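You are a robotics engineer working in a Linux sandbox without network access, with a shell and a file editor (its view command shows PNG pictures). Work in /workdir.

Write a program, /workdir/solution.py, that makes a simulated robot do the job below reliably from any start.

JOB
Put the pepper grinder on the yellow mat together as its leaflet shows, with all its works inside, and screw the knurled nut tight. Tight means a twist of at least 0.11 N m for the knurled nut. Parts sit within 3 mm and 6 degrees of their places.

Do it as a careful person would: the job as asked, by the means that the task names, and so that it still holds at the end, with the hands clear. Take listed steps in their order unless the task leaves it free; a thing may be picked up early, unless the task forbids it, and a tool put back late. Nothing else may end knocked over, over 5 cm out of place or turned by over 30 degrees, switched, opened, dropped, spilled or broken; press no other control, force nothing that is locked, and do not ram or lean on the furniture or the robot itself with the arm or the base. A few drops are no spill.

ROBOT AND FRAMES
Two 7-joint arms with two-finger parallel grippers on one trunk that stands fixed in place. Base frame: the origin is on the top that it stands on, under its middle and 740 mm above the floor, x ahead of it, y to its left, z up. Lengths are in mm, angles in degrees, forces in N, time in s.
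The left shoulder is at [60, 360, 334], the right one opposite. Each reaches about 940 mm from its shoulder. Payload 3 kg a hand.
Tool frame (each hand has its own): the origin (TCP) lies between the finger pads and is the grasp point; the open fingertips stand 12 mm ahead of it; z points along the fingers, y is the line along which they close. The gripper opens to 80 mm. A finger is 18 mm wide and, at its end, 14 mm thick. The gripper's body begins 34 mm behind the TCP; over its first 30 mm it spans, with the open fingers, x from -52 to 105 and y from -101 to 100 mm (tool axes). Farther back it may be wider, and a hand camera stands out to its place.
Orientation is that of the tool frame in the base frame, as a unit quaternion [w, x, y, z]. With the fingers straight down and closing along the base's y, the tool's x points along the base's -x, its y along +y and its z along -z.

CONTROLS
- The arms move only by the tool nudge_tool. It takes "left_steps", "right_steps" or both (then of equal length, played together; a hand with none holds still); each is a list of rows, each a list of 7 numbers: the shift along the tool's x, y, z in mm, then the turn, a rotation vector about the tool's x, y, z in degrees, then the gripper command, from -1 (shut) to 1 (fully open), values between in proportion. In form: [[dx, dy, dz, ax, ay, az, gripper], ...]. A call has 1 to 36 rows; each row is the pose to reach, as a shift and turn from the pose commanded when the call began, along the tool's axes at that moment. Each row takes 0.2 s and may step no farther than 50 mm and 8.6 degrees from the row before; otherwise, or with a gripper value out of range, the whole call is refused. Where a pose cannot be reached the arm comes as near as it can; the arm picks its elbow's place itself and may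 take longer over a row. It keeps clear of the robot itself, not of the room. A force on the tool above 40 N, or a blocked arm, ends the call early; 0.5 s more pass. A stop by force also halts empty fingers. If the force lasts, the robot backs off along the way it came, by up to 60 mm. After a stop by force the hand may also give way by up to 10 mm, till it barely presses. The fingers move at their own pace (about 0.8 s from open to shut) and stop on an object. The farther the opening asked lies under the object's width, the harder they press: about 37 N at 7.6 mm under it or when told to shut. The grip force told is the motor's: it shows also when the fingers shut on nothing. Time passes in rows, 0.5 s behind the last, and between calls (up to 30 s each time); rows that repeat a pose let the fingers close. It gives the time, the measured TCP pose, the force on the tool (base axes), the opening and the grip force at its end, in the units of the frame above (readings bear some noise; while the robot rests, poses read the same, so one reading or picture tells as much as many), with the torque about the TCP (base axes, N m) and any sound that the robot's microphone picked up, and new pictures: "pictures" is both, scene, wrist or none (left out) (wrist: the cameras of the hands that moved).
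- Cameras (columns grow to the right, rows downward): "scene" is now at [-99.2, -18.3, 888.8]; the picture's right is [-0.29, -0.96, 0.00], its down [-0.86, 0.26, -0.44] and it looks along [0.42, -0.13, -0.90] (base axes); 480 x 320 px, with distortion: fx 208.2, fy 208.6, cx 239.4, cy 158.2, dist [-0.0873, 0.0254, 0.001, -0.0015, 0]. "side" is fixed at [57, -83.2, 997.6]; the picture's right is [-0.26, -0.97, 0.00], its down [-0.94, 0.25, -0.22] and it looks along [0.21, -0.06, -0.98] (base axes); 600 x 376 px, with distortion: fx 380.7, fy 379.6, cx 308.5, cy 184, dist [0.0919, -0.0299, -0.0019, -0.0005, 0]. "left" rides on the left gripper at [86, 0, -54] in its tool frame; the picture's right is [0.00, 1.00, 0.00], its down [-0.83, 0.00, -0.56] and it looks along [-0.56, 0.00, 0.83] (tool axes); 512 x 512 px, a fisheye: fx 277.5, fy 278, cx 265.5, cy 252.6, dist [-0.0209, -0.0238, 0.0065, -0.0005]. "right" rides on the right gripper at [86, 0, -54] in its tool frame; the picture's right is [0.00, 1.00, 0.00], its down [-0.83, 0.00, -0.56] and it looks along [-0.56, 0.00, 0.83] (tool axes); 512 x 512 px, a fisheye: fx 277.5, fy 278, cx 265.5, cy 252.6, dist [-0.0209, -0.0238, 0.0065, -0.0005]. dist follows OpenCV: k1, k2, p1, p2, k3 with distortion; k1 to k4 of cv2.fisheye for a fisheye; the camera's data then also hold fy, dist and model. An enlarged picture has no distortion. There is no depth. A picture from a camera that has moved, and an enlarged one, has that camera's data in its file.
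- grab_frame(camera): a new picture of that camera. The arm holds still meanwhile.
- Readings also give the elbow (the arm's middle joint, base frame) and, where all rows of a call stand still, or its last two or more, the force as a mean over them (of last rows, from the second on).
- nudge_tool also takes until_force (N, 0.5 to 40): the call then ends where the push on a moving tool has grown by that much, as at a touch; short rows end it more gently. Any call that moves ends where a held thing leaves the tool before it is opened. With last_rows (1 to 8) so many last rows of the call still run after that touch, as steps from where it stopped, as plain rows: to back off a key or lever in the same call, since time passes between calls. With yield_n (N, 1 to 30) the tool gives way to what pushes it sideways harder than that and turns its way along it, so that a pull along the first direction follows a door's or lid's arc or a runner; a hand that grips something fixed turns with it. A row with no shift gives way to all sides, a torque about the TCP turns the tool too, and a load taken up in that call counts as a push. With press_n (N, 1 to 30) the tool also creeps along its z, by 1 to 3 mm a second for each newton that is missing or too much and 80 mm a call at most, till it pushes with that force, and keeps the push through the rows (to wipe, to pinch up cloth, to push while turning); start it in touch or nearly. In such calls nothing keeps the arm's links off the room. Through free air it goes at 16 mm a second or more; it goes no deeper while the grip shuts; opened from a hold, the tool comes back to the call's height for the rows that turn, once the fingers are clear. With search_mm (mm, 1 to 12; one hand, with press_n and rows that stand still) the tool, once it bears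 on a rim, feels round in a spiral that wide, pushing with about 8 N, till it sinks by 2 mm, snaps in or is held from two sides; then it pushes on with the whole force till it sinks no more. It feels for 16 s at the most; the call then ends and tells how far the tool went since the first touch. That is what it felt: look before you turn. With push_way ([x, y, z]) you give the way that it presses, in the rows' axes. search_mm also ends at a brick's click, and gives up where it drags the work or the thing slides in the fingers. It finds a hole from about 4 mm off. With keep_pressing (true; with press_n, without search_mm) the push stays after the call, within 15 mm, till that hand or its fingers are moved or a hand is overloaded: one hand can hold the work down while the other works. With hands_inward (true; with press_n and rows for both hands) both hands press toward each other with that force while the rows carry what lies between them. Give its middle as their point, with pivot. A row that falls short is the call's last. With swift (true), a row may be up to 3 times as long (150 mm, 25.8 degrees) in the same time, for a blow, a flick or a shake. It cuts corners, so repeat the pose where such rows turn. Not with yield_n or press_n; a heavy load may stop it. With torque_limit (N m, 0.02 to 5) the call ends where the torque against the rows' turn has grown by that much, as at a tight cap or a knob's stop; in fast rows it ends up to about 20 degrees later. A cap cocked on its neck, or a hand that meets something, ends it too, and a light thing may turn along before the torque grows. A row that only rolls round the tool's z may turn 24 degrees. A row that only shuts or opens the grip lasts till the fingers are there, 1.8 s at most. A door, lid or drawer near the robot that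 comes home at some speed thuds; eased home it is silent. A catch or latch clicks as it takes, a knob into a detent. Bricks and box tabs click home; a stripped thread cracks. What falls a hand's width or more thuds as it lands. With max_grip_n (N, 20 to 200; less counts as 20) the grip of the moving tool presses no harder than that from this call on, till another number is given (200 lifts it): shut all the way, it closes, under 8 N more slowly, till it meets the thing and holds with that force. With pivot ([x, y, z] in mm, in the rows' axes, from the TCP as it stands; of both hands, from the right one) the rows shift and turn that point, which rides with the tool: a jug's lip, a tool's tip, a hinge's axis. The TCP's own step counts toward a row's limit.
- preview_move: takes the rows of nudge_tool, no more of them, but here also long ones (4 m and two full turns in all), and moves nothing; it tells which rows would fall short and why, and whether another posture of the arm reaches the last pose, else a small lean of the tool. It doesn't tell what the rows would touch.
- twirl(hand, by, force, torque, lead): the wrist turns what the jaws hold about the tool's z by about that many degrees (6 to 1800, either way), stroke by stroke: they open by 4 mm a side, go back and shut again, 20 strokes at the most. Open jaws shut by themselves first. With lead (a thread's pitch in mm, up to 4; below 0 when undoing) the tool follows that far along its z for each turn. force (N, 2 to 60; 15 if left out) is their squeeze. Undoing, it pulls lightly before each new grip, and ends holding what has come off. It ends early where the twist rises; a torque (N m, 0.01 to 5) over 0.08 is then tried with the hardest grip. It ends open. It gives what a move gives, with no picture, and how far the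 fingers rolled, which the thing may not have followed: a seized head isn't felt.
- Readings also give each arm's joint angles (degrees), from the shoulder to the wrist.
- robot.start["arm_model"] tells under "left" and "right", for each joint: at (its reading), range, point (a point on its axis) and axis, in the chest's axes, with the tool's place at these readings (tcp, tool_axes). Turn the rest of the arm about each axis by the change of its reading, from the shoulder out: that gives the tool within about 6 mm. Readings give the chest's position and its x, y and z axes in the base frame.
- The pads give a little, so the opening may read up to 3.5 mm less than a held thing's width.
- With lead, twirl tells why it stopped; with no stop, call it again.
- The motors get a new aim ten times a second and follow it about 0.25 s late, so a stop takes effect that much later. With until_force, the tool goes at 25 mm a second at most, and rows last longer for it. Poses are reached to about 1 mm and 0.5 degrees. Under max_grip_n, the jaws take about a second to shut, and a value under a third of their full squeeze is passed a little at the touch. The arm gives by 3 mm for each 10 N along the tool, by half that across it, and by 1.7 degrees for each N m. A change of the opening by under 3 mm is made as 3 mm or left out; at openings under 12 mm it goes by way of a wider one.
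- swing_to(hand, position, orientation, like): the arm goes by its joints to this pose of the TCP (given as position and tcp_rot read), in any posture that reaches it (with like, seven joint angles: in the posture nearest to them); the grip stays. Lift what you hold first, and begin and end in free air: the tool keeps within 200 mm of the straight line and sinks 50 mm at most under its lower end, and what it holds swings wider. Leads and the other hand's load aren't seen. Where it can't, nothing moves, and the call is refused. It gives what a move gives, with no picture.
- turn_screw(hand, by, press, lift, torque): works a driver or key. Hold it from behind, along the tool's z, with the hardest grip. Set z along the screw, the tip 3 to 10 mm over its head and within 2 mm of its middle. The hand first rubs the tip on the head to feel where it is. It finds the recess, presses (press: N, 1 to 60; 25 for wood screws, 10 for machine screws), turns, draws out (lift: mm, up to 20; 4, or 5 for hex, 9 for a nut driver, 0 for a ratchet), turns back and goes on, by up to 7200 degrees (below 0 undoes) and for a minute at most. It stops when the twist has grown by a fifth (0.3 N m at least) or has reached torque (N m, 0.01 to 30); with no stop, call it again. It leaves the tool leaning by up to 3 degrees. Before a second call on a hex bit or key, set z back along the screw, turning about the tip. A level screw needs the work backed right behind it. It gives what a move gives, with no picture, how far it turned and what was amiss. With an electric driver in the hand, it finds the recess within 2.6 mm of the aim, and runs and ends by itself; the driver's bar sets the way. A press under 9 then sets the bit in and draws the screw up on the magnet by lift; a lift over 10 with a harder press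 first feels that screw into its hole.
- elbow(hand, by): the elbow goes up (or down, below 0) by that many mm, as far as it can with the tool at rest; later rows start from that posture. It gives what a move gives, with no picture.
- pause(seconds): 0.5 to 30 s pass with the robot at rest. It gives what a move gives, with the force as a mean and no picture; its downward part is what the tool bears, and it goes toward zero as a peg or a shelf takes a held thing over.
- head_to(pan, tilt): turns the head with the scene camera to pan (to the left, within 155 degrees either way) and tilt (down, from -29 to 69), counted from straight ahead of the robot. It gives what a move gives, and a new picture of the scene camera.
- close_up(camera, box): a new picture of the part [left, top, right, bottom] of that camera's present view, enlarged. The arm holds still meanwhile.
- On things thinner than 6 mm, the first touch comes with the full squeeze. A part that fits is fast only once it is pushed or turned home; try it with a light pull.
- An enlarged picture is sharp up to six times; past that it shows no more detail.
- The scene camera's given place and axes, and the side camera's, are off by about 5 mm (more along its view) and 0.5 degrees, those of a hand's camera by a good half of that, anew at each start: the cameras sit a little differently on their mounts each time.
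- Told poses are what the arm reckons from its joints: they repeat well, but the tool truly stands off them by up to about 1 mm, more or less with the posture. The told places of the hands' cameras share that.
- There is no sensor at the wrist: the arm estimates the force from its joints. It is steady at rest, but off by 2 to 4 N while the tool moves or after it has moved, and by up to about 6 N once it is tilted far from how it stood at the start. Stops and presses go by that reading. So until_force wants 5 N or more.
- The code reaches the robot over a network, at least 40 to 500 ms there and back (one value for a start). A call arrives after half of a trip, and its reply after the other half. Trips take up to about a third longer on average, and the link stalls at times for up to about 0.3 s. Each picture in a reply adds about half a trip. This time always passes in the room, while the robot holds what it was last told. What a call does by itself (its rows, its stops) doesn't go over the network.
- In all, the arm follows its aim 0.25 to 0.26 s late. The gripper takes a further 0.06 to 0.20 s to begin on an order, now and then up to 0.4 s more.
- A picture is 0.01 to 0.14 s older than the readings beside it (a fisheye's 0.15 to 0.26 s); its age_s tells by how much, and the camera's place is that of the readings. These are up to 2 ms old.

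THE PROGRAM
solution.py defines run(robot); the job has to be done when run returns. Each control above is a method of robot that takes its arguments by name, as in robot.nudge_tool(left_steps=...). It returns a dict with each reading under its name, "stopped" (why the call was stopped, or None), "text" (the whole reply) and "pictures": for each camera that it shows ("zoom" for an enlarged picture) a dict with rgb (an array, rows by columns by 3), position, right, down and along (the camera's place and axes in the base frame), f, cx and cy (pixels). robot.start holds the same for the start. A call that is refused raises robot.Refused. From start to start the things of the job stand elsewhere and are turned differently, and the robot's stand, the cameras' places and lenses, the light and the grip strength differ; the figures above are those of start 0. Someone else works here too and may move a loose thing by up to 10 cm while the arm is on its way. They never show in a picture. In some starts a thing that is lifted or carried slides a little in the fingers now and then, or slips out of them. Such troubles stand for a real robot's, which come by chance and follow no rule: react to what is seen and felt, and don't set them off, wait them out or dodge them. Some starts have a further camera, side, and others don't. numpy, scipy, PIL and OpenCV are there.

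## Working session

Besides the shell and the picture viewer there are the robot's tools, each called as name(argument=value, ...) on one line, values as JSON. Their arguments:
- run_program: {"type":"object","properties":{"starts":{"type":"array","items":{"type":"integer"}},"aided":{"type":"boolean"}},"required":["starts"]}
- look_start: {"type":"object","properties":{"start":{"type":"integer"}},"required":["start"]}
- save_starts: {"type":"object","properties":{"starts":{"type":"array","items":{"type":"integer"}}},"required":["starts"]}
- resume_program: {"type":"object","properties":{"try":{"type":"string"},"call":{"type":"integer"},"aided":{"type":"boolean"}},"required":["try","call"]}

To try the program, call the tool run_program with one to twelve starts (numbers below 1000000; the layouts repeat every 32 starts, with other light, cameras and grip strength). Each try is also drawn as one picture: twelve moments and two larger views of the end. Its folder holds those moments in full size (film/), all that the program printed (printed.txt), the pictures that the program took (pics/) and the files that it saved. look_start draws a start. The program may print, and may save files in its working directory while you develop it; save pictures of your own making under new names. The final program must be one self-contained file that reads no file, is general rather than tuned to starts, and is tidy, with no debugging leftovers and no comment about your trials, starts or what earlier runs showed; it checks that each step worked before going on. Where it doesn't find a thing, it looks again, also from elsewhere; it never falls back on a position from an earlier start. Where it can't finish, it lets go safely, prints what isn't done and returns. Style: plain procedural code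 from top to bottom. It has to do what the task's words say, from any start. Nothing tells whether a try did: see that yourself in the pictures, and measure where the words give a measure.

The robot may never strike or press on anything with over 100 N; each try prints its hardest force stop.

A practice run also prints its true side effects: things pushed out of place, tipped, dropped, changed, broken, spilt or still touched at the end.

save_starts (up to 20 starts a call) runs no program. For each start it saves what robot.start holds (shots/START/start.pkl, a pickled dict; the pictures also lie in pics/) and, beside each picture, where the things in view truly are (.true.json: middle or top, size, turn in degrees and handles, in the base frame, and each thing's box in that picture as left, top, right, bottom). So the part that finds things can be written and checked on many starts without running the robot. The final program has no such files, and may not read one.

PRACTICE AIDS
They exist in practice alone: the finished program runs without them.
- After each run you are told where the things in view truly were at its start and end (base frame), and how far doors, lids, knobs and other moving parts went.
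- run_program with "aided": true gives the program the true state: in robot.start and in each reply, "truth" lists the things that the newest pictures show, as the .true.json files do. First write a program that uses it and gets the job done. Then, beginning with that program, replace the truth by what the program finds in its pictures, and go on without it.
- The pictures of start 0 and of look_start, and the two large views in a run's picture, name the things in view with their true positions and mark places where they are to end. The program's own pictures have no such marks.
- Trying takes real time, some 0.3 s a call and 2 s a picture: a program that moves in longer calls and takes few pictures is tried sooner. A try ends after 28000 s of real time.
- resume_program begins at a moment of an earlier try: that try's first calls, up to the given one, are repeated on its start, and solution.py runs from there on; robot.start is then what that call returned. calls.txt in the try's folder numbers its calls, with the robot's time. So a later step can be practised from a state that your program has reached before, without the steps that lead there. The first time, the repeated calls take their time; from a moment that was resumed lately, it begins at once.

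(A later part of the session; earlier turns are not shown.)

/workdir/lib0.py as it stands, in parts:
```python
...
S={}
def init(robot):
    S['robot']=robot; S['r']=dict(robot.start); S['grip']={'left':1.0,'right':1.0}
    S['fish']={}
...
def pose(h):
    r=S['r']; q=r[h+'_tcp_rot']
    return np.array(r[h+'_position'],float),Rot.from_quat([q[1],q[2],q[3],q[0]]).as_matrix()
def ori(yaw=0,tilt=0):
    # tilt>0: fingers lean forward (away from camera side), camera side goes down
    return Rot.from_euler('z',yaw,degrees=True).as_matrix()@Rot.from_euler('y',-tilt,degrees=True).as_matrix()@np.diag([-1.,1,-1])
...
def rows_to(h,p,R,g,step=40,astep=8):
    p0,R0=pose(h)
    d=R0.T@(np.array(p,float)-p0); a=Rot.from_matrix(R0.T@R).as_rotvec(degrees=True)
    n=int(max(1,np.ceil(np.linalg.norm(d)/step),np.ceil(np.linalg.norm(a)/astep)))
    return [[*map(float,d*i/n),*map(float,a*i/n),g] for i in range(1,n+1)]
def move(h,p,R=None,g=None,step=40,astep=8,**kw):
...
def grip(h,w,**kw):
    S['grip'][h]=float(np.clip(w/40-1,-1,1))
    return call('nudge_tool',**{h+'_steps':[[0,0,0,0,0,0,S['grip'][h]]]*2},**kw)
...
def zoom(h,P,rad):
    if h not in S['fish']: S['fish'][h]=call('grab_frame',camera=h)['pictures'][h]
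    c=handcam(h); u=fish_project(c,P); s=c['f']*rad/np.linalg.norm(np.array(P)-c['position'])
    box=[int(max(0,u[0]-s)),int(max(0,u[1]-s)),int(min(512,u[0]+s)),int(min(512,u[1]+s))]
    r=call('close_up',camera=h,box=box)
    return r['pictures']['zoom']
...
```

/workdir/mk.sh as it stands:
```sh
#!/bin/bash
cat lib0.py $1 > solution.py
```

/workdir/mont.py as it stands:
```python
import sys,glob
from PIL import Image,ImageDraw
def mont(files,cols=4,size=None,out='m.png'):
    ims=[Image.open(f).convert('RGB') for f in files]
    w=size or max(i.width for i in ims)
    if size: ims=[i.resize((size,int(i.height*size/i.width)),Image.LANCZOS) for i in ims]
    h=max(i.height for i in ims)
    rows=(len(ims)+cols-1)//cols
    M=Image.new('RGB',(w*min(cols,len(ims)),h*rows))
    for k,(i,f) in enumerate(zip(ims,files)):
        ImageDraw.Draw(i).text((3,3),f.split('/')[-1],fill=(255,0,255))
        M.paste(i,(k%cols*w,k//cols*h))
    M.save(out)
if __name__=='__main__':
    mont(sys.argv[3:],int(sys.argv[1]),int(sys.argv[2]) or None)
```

View /workdir/m1.png

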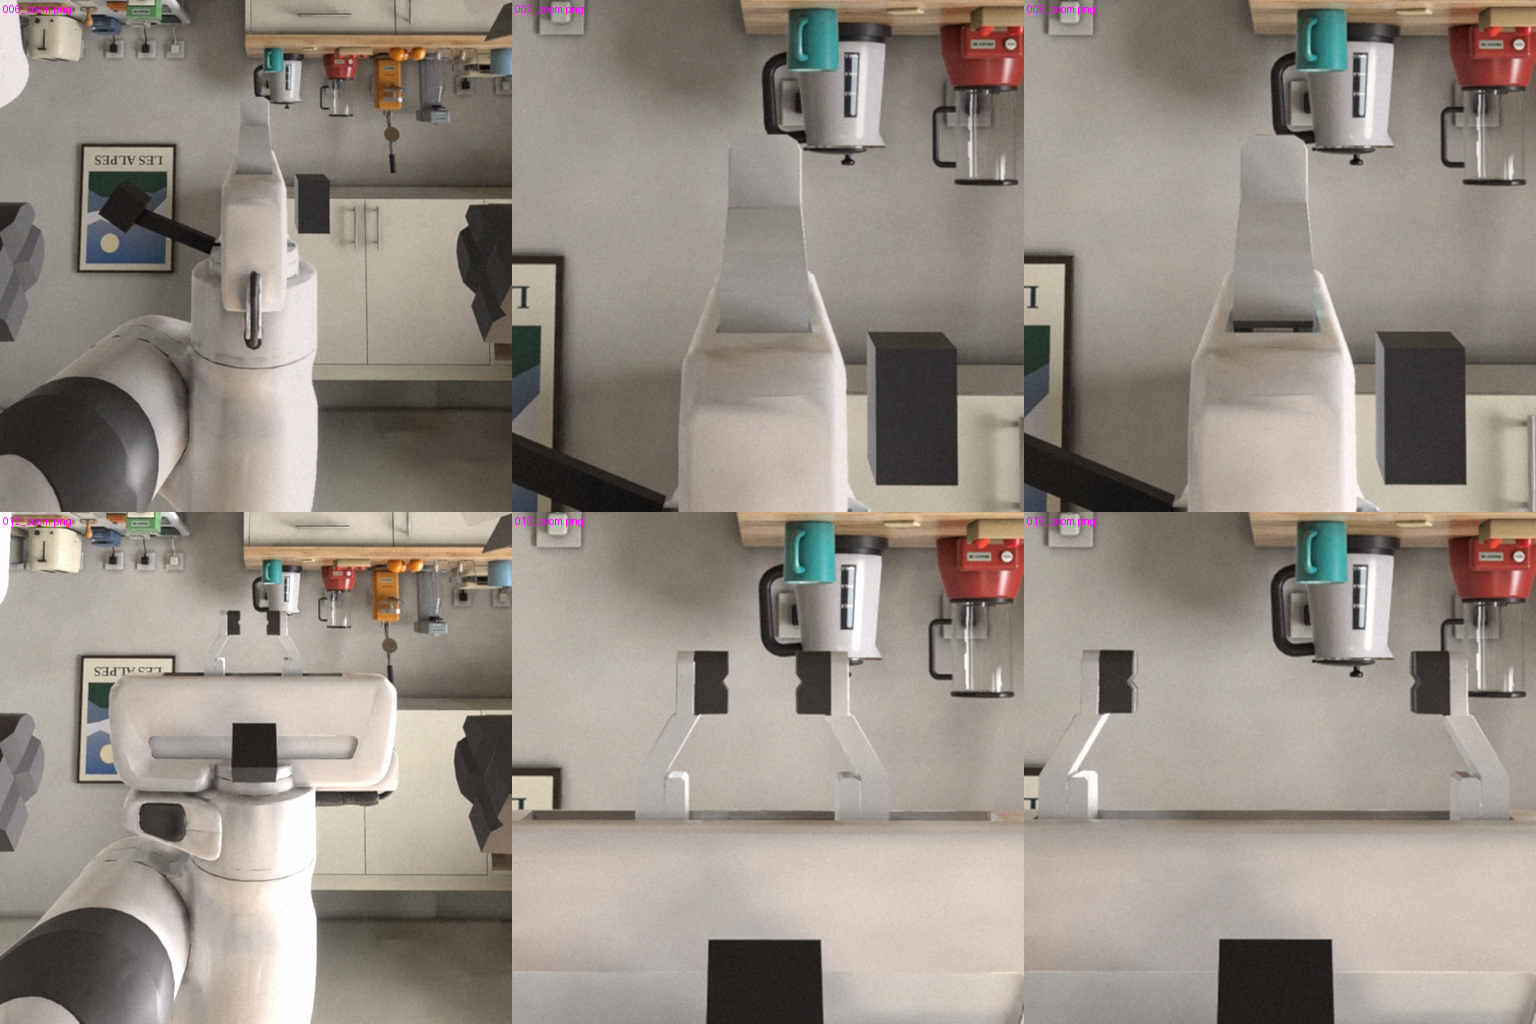

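View /workdir/m.png

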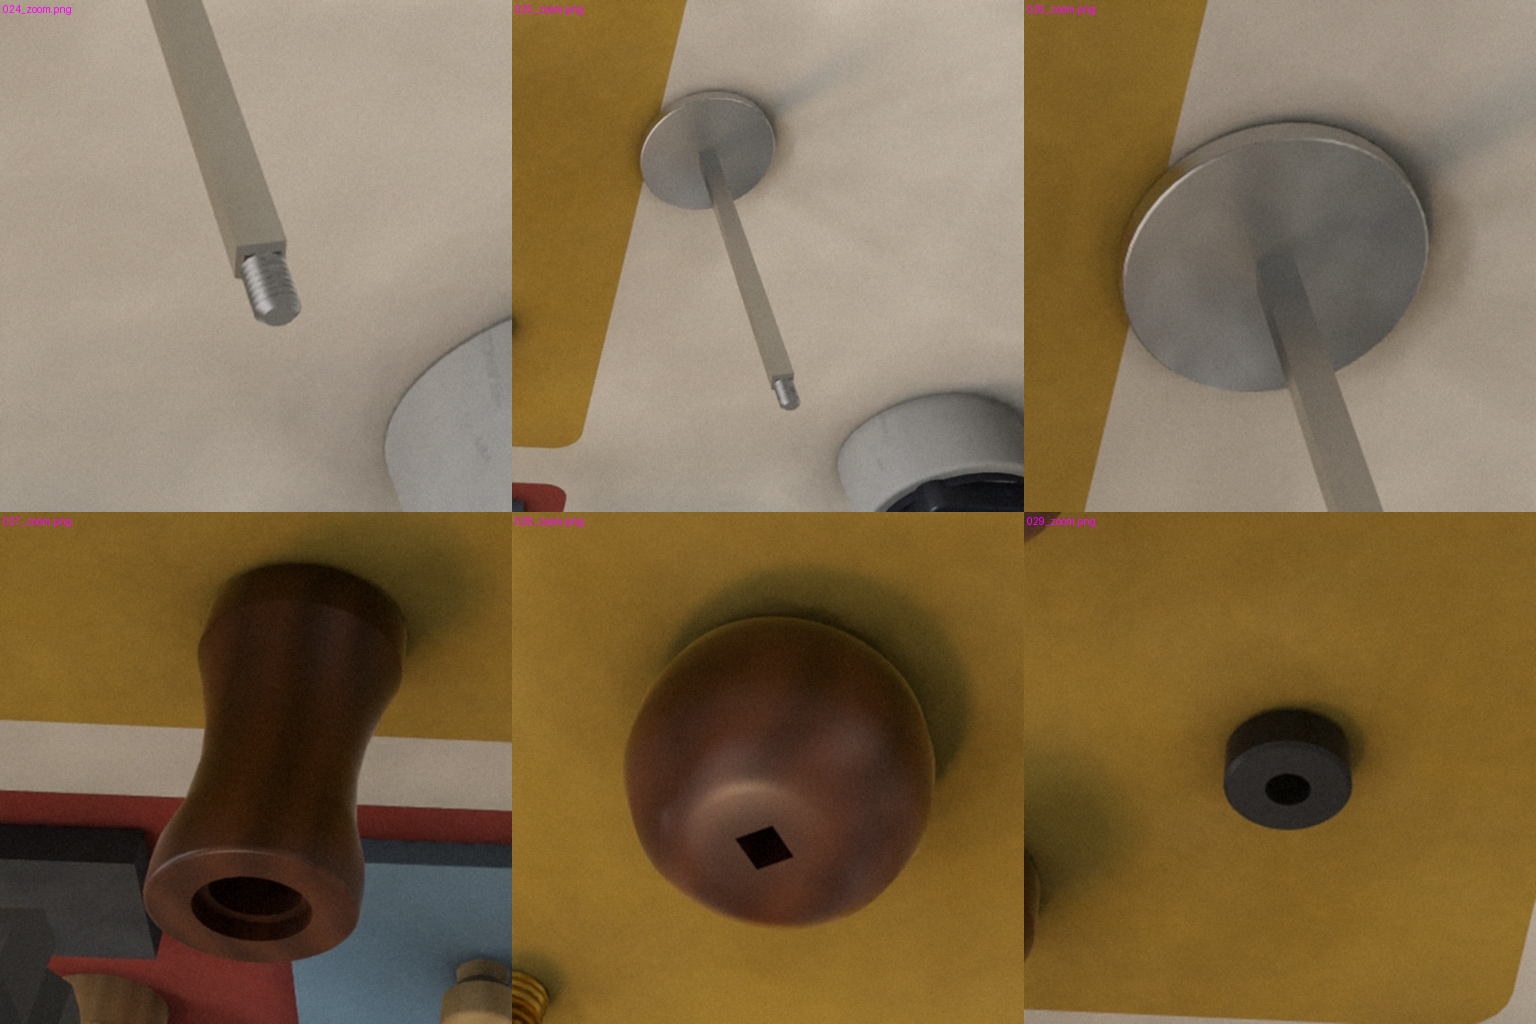

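```bash
cd /workdir; cat > e3.py <<'E'
def run(robot):
    init(robot)
    T={'cone':([327,-159,13],90,50),'ring':([481,-283,13],0,60),'spring':([267,-145,13],-90,35),'body':([320,-84,75],0,80),'bush':([279,-315,13],90,50),'head':([397,-250,20],0,80),'nut':([256,-61,13],0,45)}
    move('left',[400,130,420],ori(-90,50))
    for p in ([200,-300,13],[228,-273,13],[260,-360,13],[111,-80,80]):
        move('right',[350,-300,250],ori(0))
        rows=rows_to('right',[p[0],p[1],250],ori(0),1)[-1:]+rows_to('right',p,ori(0),1)[-1:]
        r=robot.preview_move(right_steps=rows); print(p,r)
    for k in ('body','head','nut','cone','ring','spring','bush'):
        P,yaw,w=T[k]
        P=np.array(P,float)
        if k=='body': yaw=0
        if k=='cone': yaw=90
        if k=='bush': yaw=70
        move('right',[P[0],P[1],250],ori(yaw),g=w/40-1)
        move('right',P+[0,0,30],ori(yaw))
        move('right',P,ori(yaw),step=10,until_force=10)
        r=grip('right',0,max_grip_n=20)
        print(k,r['text'])
        zoom('right',P,40)
        move('right',P+[0,0,240],ori(yaw))
        zoom('right',P+[0,0,240],40)
        move('right',[400,-80,430],ori(90,0))
        zoom('left',[400,-80,430 if k!='body' else 400],25 if k not in('body','head') else 50)
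        move('right',[400,-80,430],ori(90,70))
        p,R=pose('right')
        zoom('left',p+R[:,2]*(10 if k!='body' else 70),22 if k not in('body','head') else 35)
        if k=='nut': zoom('left',p,150)
        move('right',[400,-80,430],ori(90,0))
        if k=='body': P[:2]=[440,-80]
        move('right',P+[0,0,240],ori(yaw))
        move('right',P+[0,0,10],ori(yaw))
        r=move('right',P+[0,0,-2],ori(yaw),step=3,until_force=6)
        grip('right',w)
        move('right',P+[0,0,240],ori(yaw))
E
./mk.sh e3.py
```

```text
(no output)
```

run_program(starts=[9], aided=true)

```text
start 9: the program crashed; ended at 208 s after 121 calls; force stops 0; side effects: none; picture: runs/005_start9/film.png
truly, at the start (base frame, mm): grinder spindle middle [281.0, -245.0, 67.0], turned -147.0 degrees; grinding cone middle [327.0, -159.0, 9.0], turned 154.0 degrees; grinding ring middle [481.0, -283.0, 9.0], turned 30.0 degrees; grinder spring middle [267.0, -145.0, 10.0], turned -165.0 degrees; grinder body middle [320.0, -84.0, 43.0], turned -100.0 degrees; guide bush middle [279.0, -315.0, 6.0], turned 97.0 degrees; grinder head middle [397.0, -250.0, 18.0], turned 55.0 degrees; knurled nut middle [256.0, -61.0, 9.0], turned -135.0 degrees; leaflet middle [637.0, -197.0, 133.0], turned -92.0 degrees; cheese slate middle [425.0, 95.0, 7.0], turned -90.0 degrees; goat cheese box middle [425.0, 180.0, 14.0], turned -80.0 degrees
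truly, at the end (base frame, mm): grinder spindle middle [281.0, -245.0, 67.0], turned -147.0 degrees; grinding cone middle [327.0, -159.0, 9.0], turned 153.0 degrees; grinding ring middle [481.0, -283.0, 9.0], turned 31.0 degrees; grinder spring middle [262.0, -146.0, 10.0], turned -165.0 degrees; grinder body middle [440.0, -80.0, 43.0], turned -101.0 degrees; guide bush middle [279.0, -315.0, 6.0], turned 97.0 degrees; grinder head middle [397.0, -250.0, 18.0], turned 55.0 degrees; knurled nut middle [219.0, 32.0, 9.0], turned -136.0 degrees; cheese safe roof middle [290.0, 132.0, 16.0], turned -90.0 degrees; cheese slate middle [425.0, 95.0, 7.0], turned -90.0 degrees; leaflet middle [637.0, -197.0, 133.0], turned -92.0 degrees; goat cheese box middle [425.0, 180.0, 14.0], turned -80.0 degrees; thumb nut middle [219.0, 260.0, 8.0], turned -90.0 degrees; cheese safe frame middle [328.0, 295.0, 57.0], turned -90.0 degrees; leaflet middle [634.0, 295.0, 133.0], turned -90.0 degrees
6, 0.32, -0.71]
right_wrist_torque: [-0.2, 0.42, 0.12]
right_opening: 13.3
right_grip_force: 18.0
right_joint angles: [-44.0, -48.8, 118.1, 159.8, 99.1, 42.3, 72.8]
right_elbow: [-78.8, -125.2, 513.0]
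right joints allow a turn about the tool's z of: [40.0, -10.0]
chest position: [-0.0, -0.1, 334.0]
chest axes: [[1.0, 0.0, 0.0], [0.0, 1.0, 0.0], [0.0, 0.0, 1.0]]
head pan, tilt: [-14.6, 61.2]
move right [ 267. -145.   23.] err [ 0.1 -0.7 45.3] 0.2 None | 
move right [ 267. -145.   11.] err [ 0.  -0.6 57.2] 0.2 None | 
move right [ 267. -145.  253.] err [   0.     0.2 -182.1] 0.2 None | 
move right [ 279. -315.  250.] err [ -10.9  155.9 -163.8] 146.4 None | 
move right [ 279. -315.   43.] err [-10.9 156.   43.1] 146.4 None | 
move right [ 279. -315.   13.] err [-10.9 156.   73.1] 146.4 None | 
bush time_s: 206.5
left_position: [400.6, 130.1, 419.4]
left_tcp_rot: [0.301, 0.64, 0.641, -0.299]
left_ft_force: [0.2, 0.7, -2.5]
left_mean force: [0.19, 0.71, -2.52]
left_wrist_torque: [0.0, -0.19, -0.21]
left_opening: 80.0
left_grip_force: 0.1
left_joint angles: [45.0, -40.2, -22.5, 151.6, 40.8, 50.1, -87.8]
left_elbow: [-21.0, 486.1, 624.0]
right_position: [268.0, -159.1, 85.9]
right_tcp_rot: [0.001, 0.618, 0.786, 0.001]
right_ft_force: [1.2, 0.5, -1.0]
right_mean force: [1.34, 0.41, -1.03]
right_wrist_torque: [-0.05, 0.31, 0.09]
right_opening: 0.0
right_grip_force: 17.0
right_joint angles: [104.0, -11.3, -74.4, 172.4, -46.4, 15.1, -208.3]
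right_elbow: [147.1, -379.9, 648.0]
right joints allow a turn about the tool's z of: [330.0, 0.0]
chest position: [-0.0, -0.1, 334.0]
chest axes: [[1.0, 0.0, 0.0], [0.0, 1.0, 0.0], [0.0, 0.0, 1.0]]
head pan, tilt: [-14.6, 61.2]
move right [ 279. -315.  253.] err [ -11.   156.  -167.1] 146.4 None | 
Traceback (most recent call last):
  File "solution.py", line 79, in run
    zoom('right',P+[0,0,240],40)
    ~~~~^^^^^^^^^^^^^^^^^^^^^^^^
  File "solution.py", line 53, in zoom
    r=call('close_up',camera=h,box=box)
  File "solution.py", line 9, in call
    r=getattr(S['robot'],name)(**kw)
Refused: 565 is not a number from 0 to 512
```

```bash
cd /workdir; grep -v -E '^(left_|chest|head pan|right_(tcp|mean|wrist|elbow))' runs/005_start9/printed.txt | cut -c1-900 | head -90; F=(runs/005_start9/pics/*zoom.png); echo ${#F[@]}; python3 mont.py 5 384 ${F[@]:0:25}
```

```text
[200, -300, 13] {'stopped': None, 'text': 'right hand would fall short: row 1, 2 (row 1: joint 2, 4 at its end (1 is at the shoulder); short by 69.0 mm and 0.0 degrees; no clear posture reaches the last pose from here)', 'right hand would fall short': 'row 1, 2 (row 1: joint 2, 4 at its end (1 is at the shoulder); short by 69.0 mm and 0.0 degrees; no clear posture reaches the last pose from here)', 'truth': [{'name': 'grinder spindle', 'centre': [281.0, -245.0, 67.0], 'size': [54.0, 54.0, 134.0], 'yaw': -147.0, 'tilt': 0, 'foot_top_z': [0.0, 135.0]}, {'name': 'grinding cone', 'centre': [327.0, -159.0, 9.0], 'size': [26.0, 26.0, 17.0], 'yaw': 154.0, 'tilt': 0, 'foot_top_z': [0.0, 17.0]}, {'name': 'grinding ring', 'centre': [481.0, -283.0, 9.0], 'size': [38.0, 38.0, 18.0], 'yaw': 30.0, 'tilt': 0, 'foot_top_z': [0.0, 19.0]}, {'name': 'grinder spring', 'centre': [267.0, -145.0, 10.0], 'size'
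[228, -273, 13] {'stopped': None, 'text': 'right hand would fall short: row 1, 2 (row 1: joint 2, 4 at its end (1 is at the shoulder); short by 36.0 mm and 0.0 degrees; no clear posture reaches the last pose from here; it does with the tool turned by [-15.0, 0.0, 0.0] degrees about the base axes)', 'right hand would fall short': 'row 1, 2 (row 1: joint 2, 4 at its end (1 is at the shoulder); short by 36.0 mm and 0.0 degrees; no clear posture reaches the last pose from here; it does with the tool turned by [-15.0, 0.0, 0.0] degrees about the base axes)', 'truth': [{'name': 'grinder spindle', 'centre': [281.0, -245.0, 67.0], 'size': [54.0, 54.0, 134.0], 'yaw': -147.0, 'tilt': 0, 'foot_top_z': [0.0, 135.0]}, {'name': 'grinding cone', 'centre': [327.0, -159.0, 9.0], 'size': [26.0, 26.0, 17.0], 'yaw': 154.0, 'tilt': 0, 'foot_top_z': [0.0, 17.0]}, {'name': 'grinding ring', 'centre': [481.0, -2
[260, -360, 13] {'stopped': None, 'text': "right hand would fall short: row 1, 2 (row 1: the arm would meet the robot's body; short by 34.0 mm and 0.0 degrees; no clear posture reaches the last pose from here; it does with the tool turned by [-11.0, 11.0, 0.0] degrees about the base axes)", 'right hand would fall short': "row 1, 2 (row 1: the arm would meet the robot's body; short by 34.0 mm and 0.0 degrees; no clear posture reaches the last pose from here; it does with the tool turned by [-11.0, 11.0, 0.0] degrees about the base axes)", 'truth': [{'name': 'grinder spindle', 'centre': [281.0, -245.0, 67.0], 'size': [54.0, 54.0, 134.0], 'yaw': -147.0, 'tilt': 0, 'foot_top_z': [0.0, 135.0]}, {'name': 'grinding cone', 'centre': [327.0, -159.0, 9.0], 'size': [26.0, 26.0, 17.0], 'yaw': 154.0, 'tilt': 0, 'foot_top_z': [0.0, 17.0]}, {'name': 'grinding ring', 'centre': [481.0, -283.0, 9.0], 'siz
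[111, -80, 80] {'stopped': None, 'text': 'every row is in reach', 'every row is in reach': '', 'truth': [{'name': 'grinder spindle', 'centre': [281.0, -245.0, 67.0], 'size': [54.0, 54.0, 134.0], 'yaw': -147.0, 'tilt': 0, 'foot_top_z': [0.0, 135.0]}, {'name': 'grinding cone', 'centre': [327.0, -159.0, 9.0], 'size': [26.0, 26.0, 17.0], 'yaw': 154.0, 'tilt': 0, 'foot_top_z': [0.0, 17.0]}, {'name': 'grinding ring', 'centre': [481.0, -283.0, 9.0], 'size': [38.0, 38.0, 18.0], 'yaw': 30.0, 'tilt': 0, 'foot_top_z': [0.0, 19.0]}, {'name': 'grinder spring', 'centre': [267.0, -145.0, 10.0], 'size': [14.0, 14.0, 20.0], 'yaw': -165.0, 'tilt': 0, 'foot_top_z': [0.0, 20.0]}, {'name': 'grinder body', 'centre': [320.0, -84.0, 43.0], 'size': [54.0, 54.0, 86.0], 'yaw': -100.0, 'tilt': 0, 'foot_top_z': [0.0, 86.0]}, {'name': 'guide bush', 'centre': [279.0, -315.0, 6.0], 'size': [27.0, 27.0, 11.0], 'yaw': 97
body time_s: 16.4
right_position: [320.0, -84.2, 75.3]
right_ft_force: [1.0, -1.3, -0.4]
right_opening: 49.1
right_grip_force: 19.6
right_joint angles: [38.1, 7.4, 7.6, 159.2, -4.4, 13.6, 49.8]
right joints allow a turn about the tool's z of: [80.0, -300.0]
move right [440. -80.  73.] err [ 0.2 -0.2  2. ] 0.5 stopped in row 5 (right hand): the force on the tool changed by as much as was asked; the commanded pose now lies on the row's line, as far along as the tool got | 
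head time_s: 46.7
right_position: [396.5, -249.2, 20.4]
right_ft_force: [0.5, -0.1, -0.7]
right_opening: 50.8
right_grip_force: 18.2
right_joint angles: [25.8, 18.1, -2.4, 160.2, 20.5, 1.9, 2.8]
right joints allow a turn about the tool's z of: [150.0, -280.0]
move right [ 397. -250.   18.] err [-0.3  0.4  2.2] 0.4 stopped in row 4 (right hand): the force on the tool changed by as much as was asked; the commanded pose now lies on the row's line, as far along as the tool got | 
move right [ 397. -250.  260.] err [-1.3 -1.8  0.3] 0.6 None | 
nut time_s: 76.8
right_position: [256.5, -60.7, 12.7]
right_ft_force: [1.4, -0.1, -0.3]
right_opening: 0.0
right_grip_force: 24.8
right_joint angles: [57.2, 19.9, -0.5, 159.8, -0.6, 0.2, 57.2]
right joints allow a turn about the tool's z of: [110.0, -320.0]
move right [256. -61.  11.] err [ 0.3 -0.3  1. ] 0.3 stopped in row 4 (right hand): the force on the tool changed by as much as was asked; the commanded pose now lies on the row's line, as far along as the tool got | 
cone time_s: 109.1
right_position: [327.4, -159.0, 13.3]
right_ft_force: [1.2, -0.2, -0.3]
right_opening: 25.0
right_grip_force: 18.5
right_joint angles: [53.6, 20.1, -3.9, 158.9, 55.2, 1.5, -95.2]
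right joints allow a turn about the tool's z of: [230.0, -210.0]
move right [ 327. -159.   11.] err [-0.2  0.5  2.2] 0.4 stopped in row 4 (right hand): the force on the tool changed by as much as was asked; the commanded pose now lies on the row's line, as far along as the tool got | 
ring time_s: 139.4
right_position: [480.3, -282.9, 12.7]
right_ft_force: [1.1, -0.8, -1.5]
right_opening: 37.2
right_grip_force: 20.0
right_joint angles: [46.4, 28.8, -26.2, 143.9, 51.9, 15.7, -27.6]
right joints allow a turn about the tool's z of: [160.0, -270.0]
move right [ 481. -283.   11.] err [-0.1  0.   1.7] 0.0 stopped in row 4 (right hand): the force on the tool changed by as much as was asked; the commanded pose now lies on the row's line, as far along as the tool got | 
spring time_s: 173.5
right_position: [266.6, -145.2, 12.8]
right_ft_force: [1.9, 0.5, -1.1]
right_opening: 13.3
right_grip_force: 18.0
right_joint angles: [-44.0, -48.8, 118.1, 159.8, 99.1, 42.3, 72.8]
right joints allow a turn about the tool's z of: [40.0, -10.0]
move right [ 267. -145.   23.] err [ 0.1 -0.7 45.3] 0.2 None | 
move right [ 267. -145.   11.] err [ 0.  -0.6 57.2] 0.2 None | 
move right [ 267. -145.  253.] err [   0.     0.2 -182.1] 0.2 None | 
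move right [ 279. -315.  250.] err [ -10.9  155.9 -163.8] 146.4 None | 
move right [ 279. -315.   43.] err [-10.9 156.   43.1] 146.4 None | 
move right [ 279. -315.   13.] err [-10.9 156.   73.1] 146.4 None | 
bush time_s: 206.5
right_position: [268.0, -159.1, 85.9]
right_ft_force: [1.2, 0.5, -1.0]
right_opening: 0.0
right_grip_force: 17.0
right_joint angles: [104.0, -11.3, -74.4, 172.4, -46.4, 15.1, -208.3]
right joints allow a turn about the tool's z of: [330.0, 0.0]
move right [ 279. -315.  253.] err [ -11.   156.  -167.1] 146.4 None | 
Traceback (most recent call last):
  File "solution.py", line 79, in run
    zoom('right',P+[0,0,240],40)
    ~~~~^^^^^^^^^^^^^^^^^^^^^^^^
  File "solution.py", line 53, in zoom
    r=call('close_up',camera=h,box=box)
  File "solution.py", line 9, in call
    r=getattr(S['robot'],name)(**kw)
Refused: 565 is not a number from 0 to 512
26
```

View /workdir/m.png

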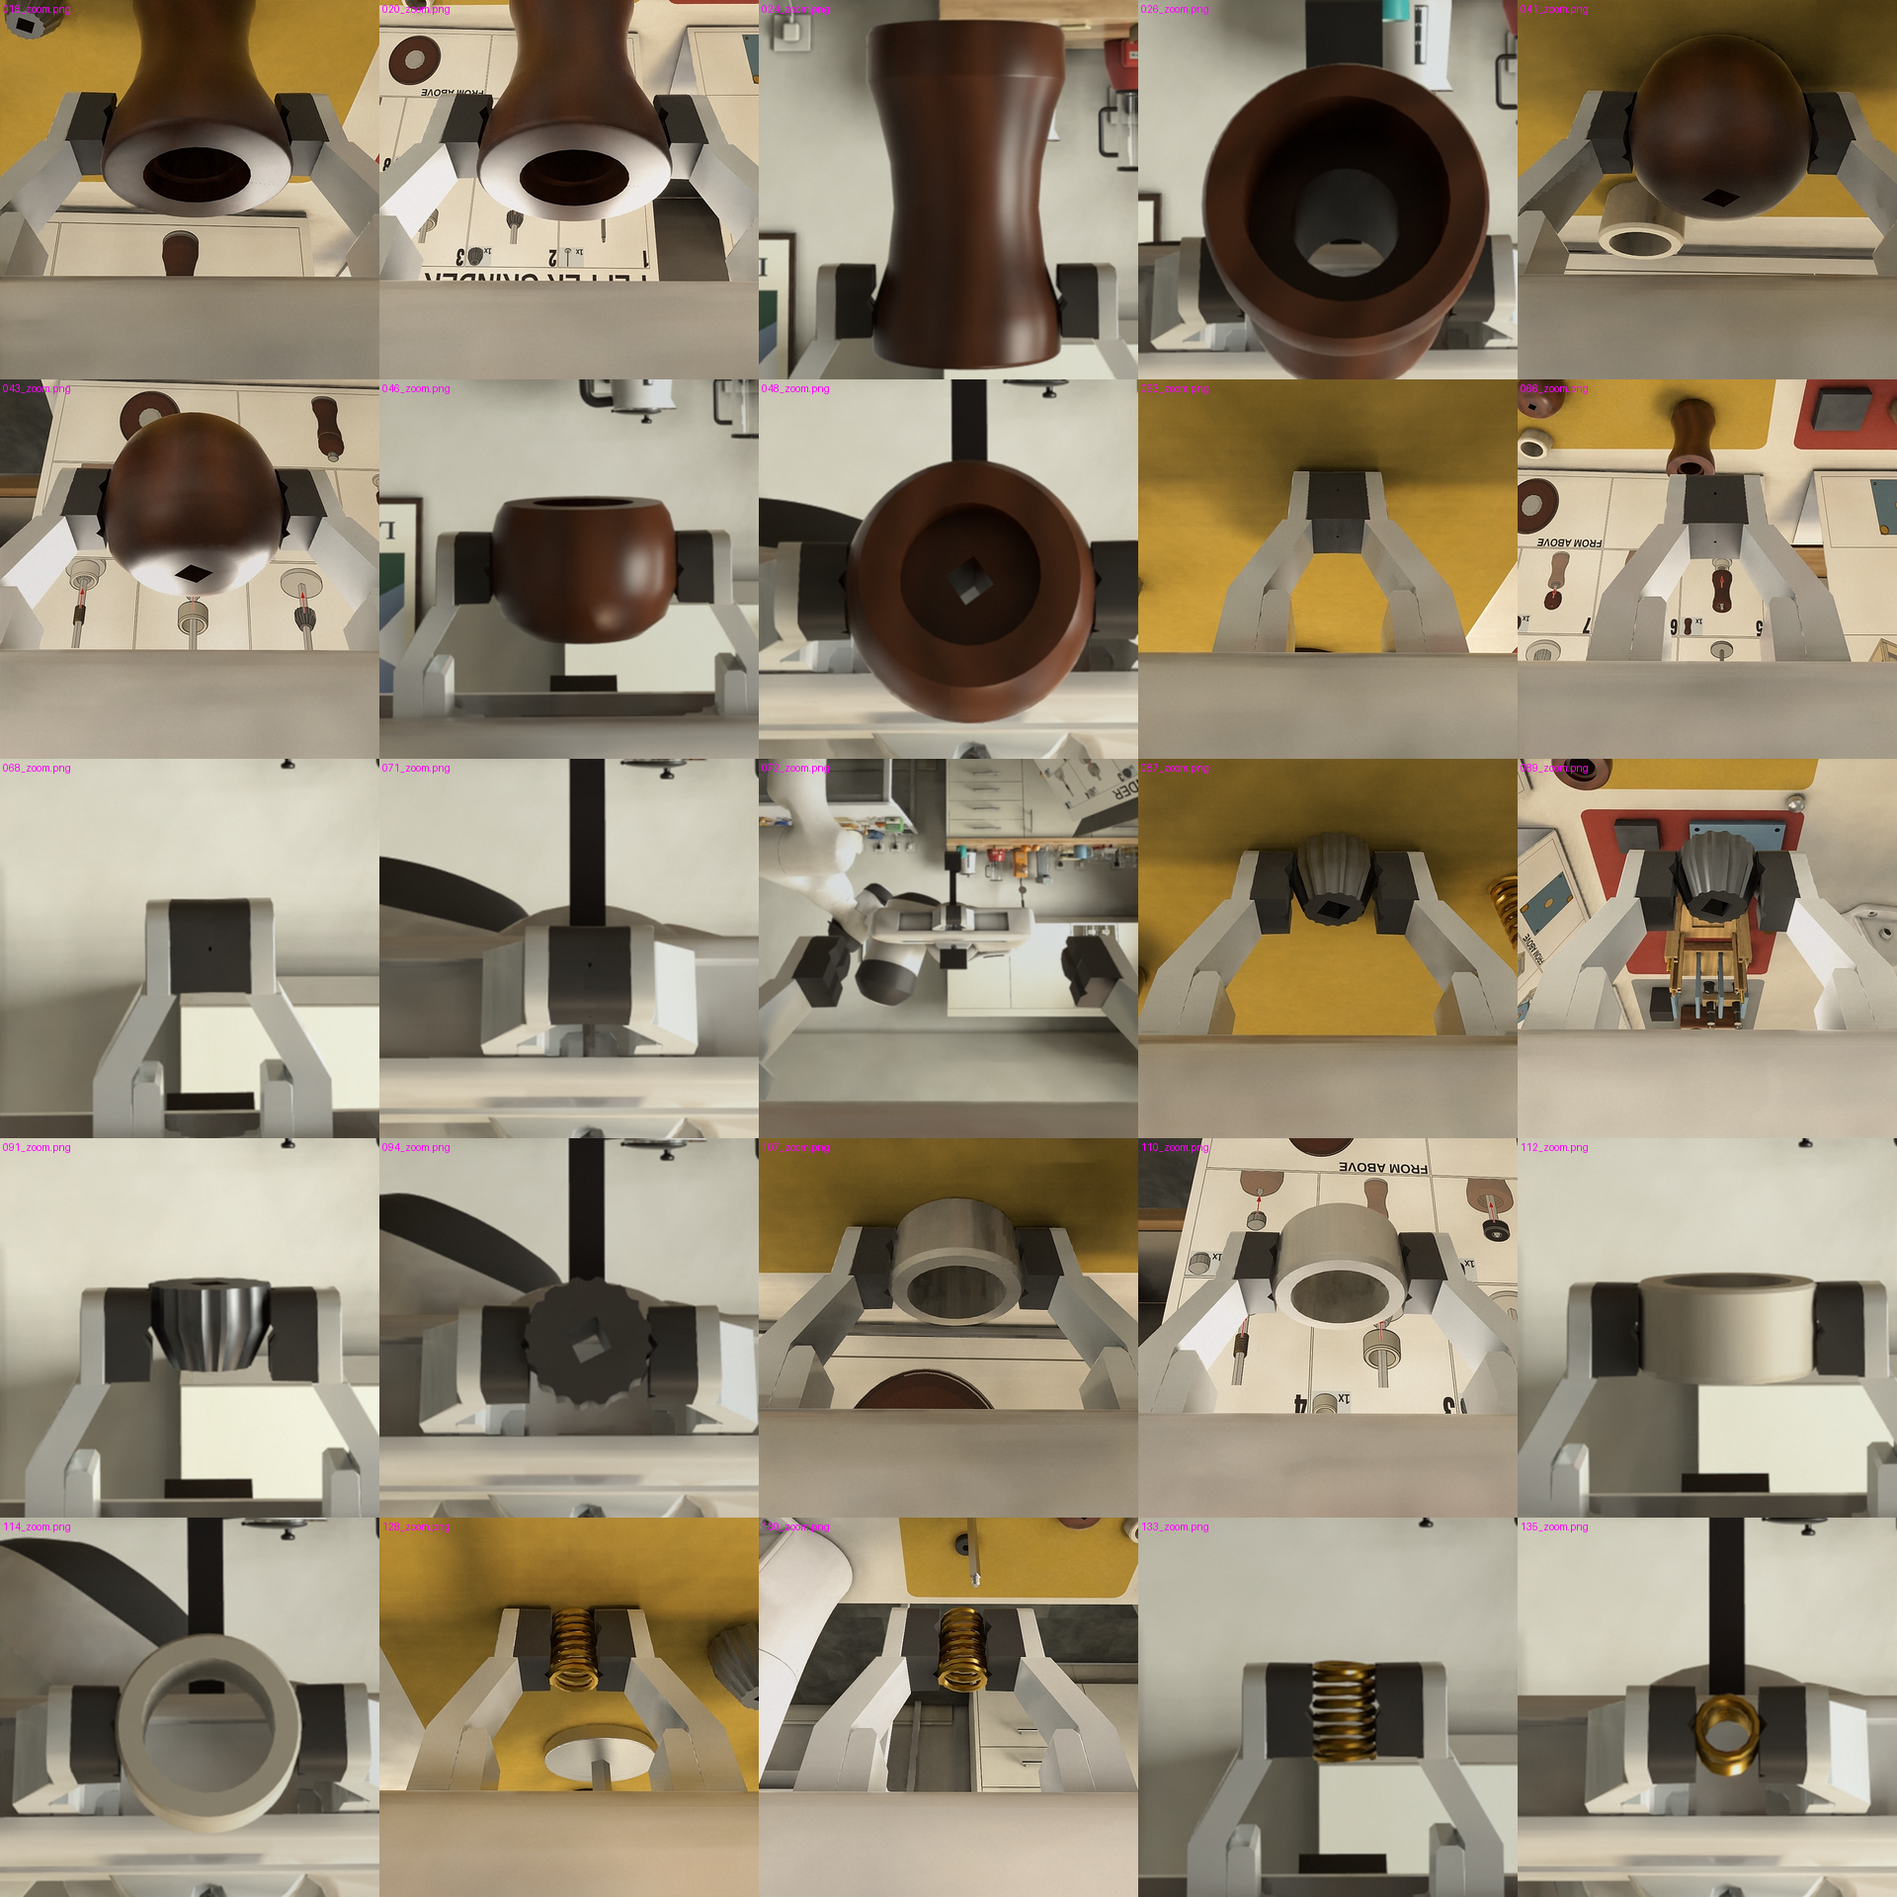

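```bash
cd /workdir; cat > lay.py <<'E'
import json,glob,pickle,sys,os,numpy as np
N={'grinder spindle':'spindle','grinding cone':'cone','grinding ring':'ring','grinder spring':'spring','grinder body':'body','guide bush':'bush','grinder head':'head','knurled nut':'nut'}
def layout(s):
    T={};L=[]
    for f in glob.glob(f'/workdir/shots/{s}/pics/*.true.json'):
        for t in json.load(open(f))['things']:
            if t['name'] in N: T[N[t['name']]]=t
            elif t['name']=='leaflet': L.append(t)
    return T,min(L,key=lambda t:t['centre'][1])
if __name__=='__main__':
  for s in range(16):
    T,L=layout(s)
    d=pickle.load(open(f'shots/{s}/start.pkl','rb'))
    o=f"{s} {len(T)} leaf{L['centre'][:2]} {'side' in d['pictures']} "
    P=np.array([t['centre'][:2] for t in T.values()])
    D=np.linalg.norm(P[:,None]-P[None],axis=2)+np.eye(len(P))*999
    o+=f"x{P[:,0].min():.0f}..{P[:,0].max():.0f} dy{P[:,1].min()-L['centre'][1]:.0f}..{P[:,1].max()-L['centre'][1]:.0f} mind {D.min():.0f} | "
    for k,t in T.items():
        c=np.array(t['centre'][:2]); r=np.linalg.norm(c-[60,-360]); l=np.linalg.norm(c-[60,360])
        if r<240: o+=f"{k}{c} r{r:.0f} l{l:.0f}; "
        if t['tilt']: o+='TILT'
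    print(o)
E
python3 lay.py; python3 -c "
import pickle
for s in (0,8):
  d=pickle.load(open(f'shots/{s}/start.pkl','rb')); print(d['arm_model']['right'])"
```

```text
0 8 leaf[627.0, -195.0] True x178..443 dy-146..163 mind 78 | spindle[ 178. -190.] r207 l563; cone[ 228. -273.] r189 l655; 
1 8 leaf[636.0, -200.0] True x160..452 dy-90..102 mind 72 | cone[ 160. -256.] r144 l624; 
2 8 leaf[637.0, -288.0] True x249..452 dy-164..153 mind 62 | spindle[ 257. -257.] r222 l648; head[ 249. -429.] r201 l811; 
3 8 leaf[626.0, -193.0] True x111..417 dy-153..117 mind 49 | spindle[ 252. -229.] r232 l620; 
4 8 leaf[625.0, -166.0] True x187..439 dy-146..140 mind 66 | ring[ 222. -253.] r194 l634; nut[ 193. -312.] r141 l685; 
5 8 leaf[622.0, -160.0] True x214..464 dy-204..172 mind 66 | spring[ 214. -269.] r179 l648; head[ 289. -364.] r229 l759; 
6 8 leaf[625.0, -180.0] True x165..457 dy-198..126 mind 54 | cone[ 252. -357.] r192 l742; spring[ 266. -253.] r232 l647; nut[ 213. -264.] r181 l642; 
7 8 leaf[638.0, -161.0] True x188..453 dy-131..98 mind 59 | head[ 236. -217.] r227 l603; 
8 8 leaf[630.0, -450.0] True x195..477 dy-212..167 mind 81 | 
9 8 leaf[637.0, -197.0] True x256..481 dy-118..136 mind 62 | bush[ 279. -315.] r224 l710; 
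10 8 leaf[608.0, -165.0] True x180..470 dy-224..161 mind 87 | spring[ 205. -257.] r178 l634; 
11 8 leaf[638.0, -294.0] True x247..482 dy-174..85 mind 58 | spindle[ 260. -468.] r227 l852; spring[ 247. -235.] r225 l624; 
12 8 leaf[639.0, -168.0] True x126..498 dy-171..109 mind 75 | cone[ 232. -210.] r228 l595; ring[ 204. -292.] r159 l668; body[ 126. -207.] r167 l571; 
13 8 leaf[632.0, -350.0] True x133..429 dy-195..102 mind 72 | cone[ 133. -478.] r139 l841; head[ 276. -385.] r217 l776; 
14 8 leaf[640.0, -197.0] True x279..467 dy-174..123 mind 58 | 
15 8 leaf[645.0, -378.0] True x84..470 dy-175..164 mind 60 | cone[  84. -478.] r120 l838; head[ 250. -331.] r192 l717; nut[ 183. -553.] r229 l921; 
{'at': [-22.23, -27.33, 0.49, 142.68, 0.22, 64.66, -21.96], 'range': [[-164.0, 164.0], [-99.0, 99.0], [-164.0, 164.0], [6.0, 174.0], [-164.0, 164.0], [-33.0, 179.0], [-209.0, 119.0]], 'point': [[60.0, -360.0, 0.0], [60.0, -360.0, 0.0], [-74.3, -305.1, 280.8], [-6.2, -332.2, 318.6], [348.7, -474.5, 228.8], [348.7, -474.5, 228.8], [430.3, -507.3, 121.7]], 'axis': [[0.0, 0.0, 1.0], [0.3784, 0.9257, 0.0], [-0.425, 0.1737, 0.8884], [0.3713, 0.9285, -0.004], [0.8385, -0.3371, -0.4282], [0.3728, 0.9279, -0.0004], [-0.0004, -0.0003, -1.0]], 'slides': [False, False, False, False, False, False, False], 'tcp': [430.3, -507.3, 21.7], 'tool_axes': [[-1.0, -0.0013, 0.0004], [-0.0013, 1.0, -0.0003], [-0.0004, -0.0003, -1.0]]}
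{'at': [-4.18, -42.45, -26.55, 164.24, -21.1, 56.91, -12.52], 'range': [[-164.0, 164.0], [-99.0, 99.0], [-164.0, 164.0], [6.0, 174.0], [-164.0, 164.0], [-33.0, 179.0], [-209.0, 119.0]], 'point': [[60.0, -360.0, 0.0], [60.0, -360.0, 0.0], [-152.7, -344.5, 233.2], [-101.1, -385.2, 283.0], [247.6, -493.0, 137.8], [247.6, -493.0, 137.8], [333.4, -512.1, 30.8]], 'axis': [[0.0, 0.0, 1.0], [0.0729, 0.9973, 0.0], [-0.6731, 0.0492, 0.7379], [0.3941, 0.8681, 0.3017], [0.8178, -0.1815, -0.5462], [0.2167, 0.9762, 0.0001], [-0.0001, 0.0002, -1.0]], 'slides': [False, False, False, False, False, False, False], 'tcp': [333.4, -512.0, -69.2], 'tool_axes': [[-1.0, 0.0, 0.0001], [0.0, 1.0, 0.0002], [-0.0001, 0.0002, -1.0]]}
```

```bash
cd /workdir; cat > e4.py <<'E'
import time
def run(robot):
    init(robot)
    move('left',[400,300,400],ori(0))
    move('right',[400,-450,300],ori(0))
    for P in ([84,-478,14],[133,-478,14],[250,-331,20]):
        P=np.array(P,float)
        az=np.degrees(np.arctan2(P[1]+360,P[0]-60))
        for tilt in (0,15,25,35,45):
            o=''
            for da in range(0,360,30):
                for sg in (1,-1):
                    R=ori(az+da+(0 if sg>0 else 180),tilt*sg)
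                    p0,R0=pose('right')
                    row=[*map(float,R0.T@(P-p0)),*map(float,Rot.from_matrix(R0.T@R).as_rotvec(degrees=True)),1]
                    t=robot.preview_move(right_steps=[row])['text']
                    c='Y' if 'every row' in t else ('.' if 'no clear' in t else 'p')
                    if c=='p' and not S.get('pp'): print(t); S['pp']=1
                    o+=c
                o+=' '
            print(P,tilt,o)
E
./mk.sh e4.py
```

```text
(no output)
```

run_program(starts=[15])

```text
start 15: the program ran to its end; ended at 82 s after 362 calls; force stops 0; side effects: none; picture: runs/006_start15/film.png
truly, at the start (base frame, mm): grinder spindle middle [324.0, -214.0, 67.0], turned -57.0 degrees; grinding cone middle [84.0, -478.0, 9.0], turned 162.0 degrees; grinding ring middle [470.0, -302.0, 9.0], turned 173.0 degrees; grinder spring middle [415.0, -277.0, 10.0], turned 61.0 degrees; grinder body middle [394.0, -398.0, 43.0], turned 1.0 degrees; guide bush middle [297.0, -439.0, 6.0], turned -91.0 degrees; grinder head middle [250.0, -331.0, 18.0], turned 73.0 degrees; knurled nut middle [183.0, -553.0, 9.0], turned 111.0 degrees; leaflet middle [634.0, 95.0, 133.0], turned -90.0 degrees; goat cheese box middle [425.0, -20.0, 14.0], turned -80.0 degrees; cheese slate middle [425.0, -105.0, 7.0], turned -90.0 degrees; leaflet middle [645.0, -378.0, 133.0], turned -90.0 degrees; cheese safe frame middle [328.0, 95.0, 57.0], turned -90.0 degrees; cheese safe roof middle [290.0, -68.0, 16.0], turned -90.0 degrees
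truly, at the end (base frame, mm): grinder spindle middle [324.0, -214.0, 67.0], turned -57.0 degrees; grinding cone middle [84.0, -478.0, 9.0], turned 162.0 degrees; grinding ring middle [470.0, -302.0, 9.0], turned 173.0 degrees; grinder spring middle [415.0, -277.0, 10.0], turned 61.0 degrees; grinder body middle [394.0, -398.0, 43.0], turned 1.0 degrees; guide bush middle [297.0, -439.0, 6.0], turned -91.0 degrees; grinder head middle [250.0, -331.0, 18.0], turned 73.0 degrees; knurled nut middle [183.0, -553.0, 9.0], turned 111.0 degrees; leaflet middle [645.0, -378.0, 133.0], turned -90.0 degrees; gauze panel middle [388.0, 250.0, 48.0], turned -90.0 degrees; gauze panel middle [346.0, 250.0, 48.0], turned -90.0 degrees; gauze panel middle [304.0, 250.0, 48.0], turned -90.0 degrees; gauze panel middle [262.0, 250.0, 48.0], turned -90.0 degrees; panel holder middle [325.0, 250.0, 9.0], turned -90.0 degrees; cheese safe frame middle [328.0, 95.0, 57.0], turned -90.0 degrees; leaflet middle [634.0, 95.0, 133.0], turned -90.0 degrees
[  84. -478.   14.] 0 .. .. .. .. .. .. .. .. .. .. .. .. 
[  84. -478.   14.] 15 .. .. .. .. .. .. .. .. .. .. .. .. 
right hand would fall short: row 1 (row 1: joint 2, 4 at its end (1 is at the shoulder); short by 260.0 mm and 63.0 degrees; another posture of the arm reaches the last pose)
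[  84. -478.   14.] 25 .. .. .. .. .. .. p. .. .. .. .. .. 
[  84. -478.   14.] 35 .. .. .. .. .. p. p. p. .. .. .. .. 
[  84. -478.   14.] 45 .. .. .. .. .. p. p. p. .. .. .. .. 
[ 133. -478.   14.] 0 .. .. .. .. .. .. .. .. .. .. .. .. 
[ 133. -478.   14.] 15 .. .. .. .. .. p. p. p. .. .. .. .. 
[ 133. -478.   14.] 25 .. .. .. .. .. p. p. p. .. .. .. .. 
[ 133. -478.   14.] 35 .. .. .. .. .. p. p. p. .. .. .. .. 
[ 133. -478.   14.] 45 .. .. .. .. .Y pY YY YY .. .. .. .. 
[ 250. -331.   20.] 0 .p pp pp .. pp p. p. pp pp .. pp .p 
[ 250. -331.   20.] 15 .p .p .. .. pY YY pY pY pp .. .. .p 
[ 250. -331.   20.] 25 .. .. .. .. YY YY pY YY pY .. .. .. 
[ 250. -331.   20.] 35 .. .. .. .. YY YY pY YY pY .. .. .. 
[ 250. -331.   20.] 45 .. .. .. .. YY YY pY pY pY .. .. ..
```

```bash
cd /workdir; python3 mont.py 2 0 shots/15/pics/000_{scene,side,right}.png shots/13/pics/000_{side,right}.png
```

```text
(no output)
```

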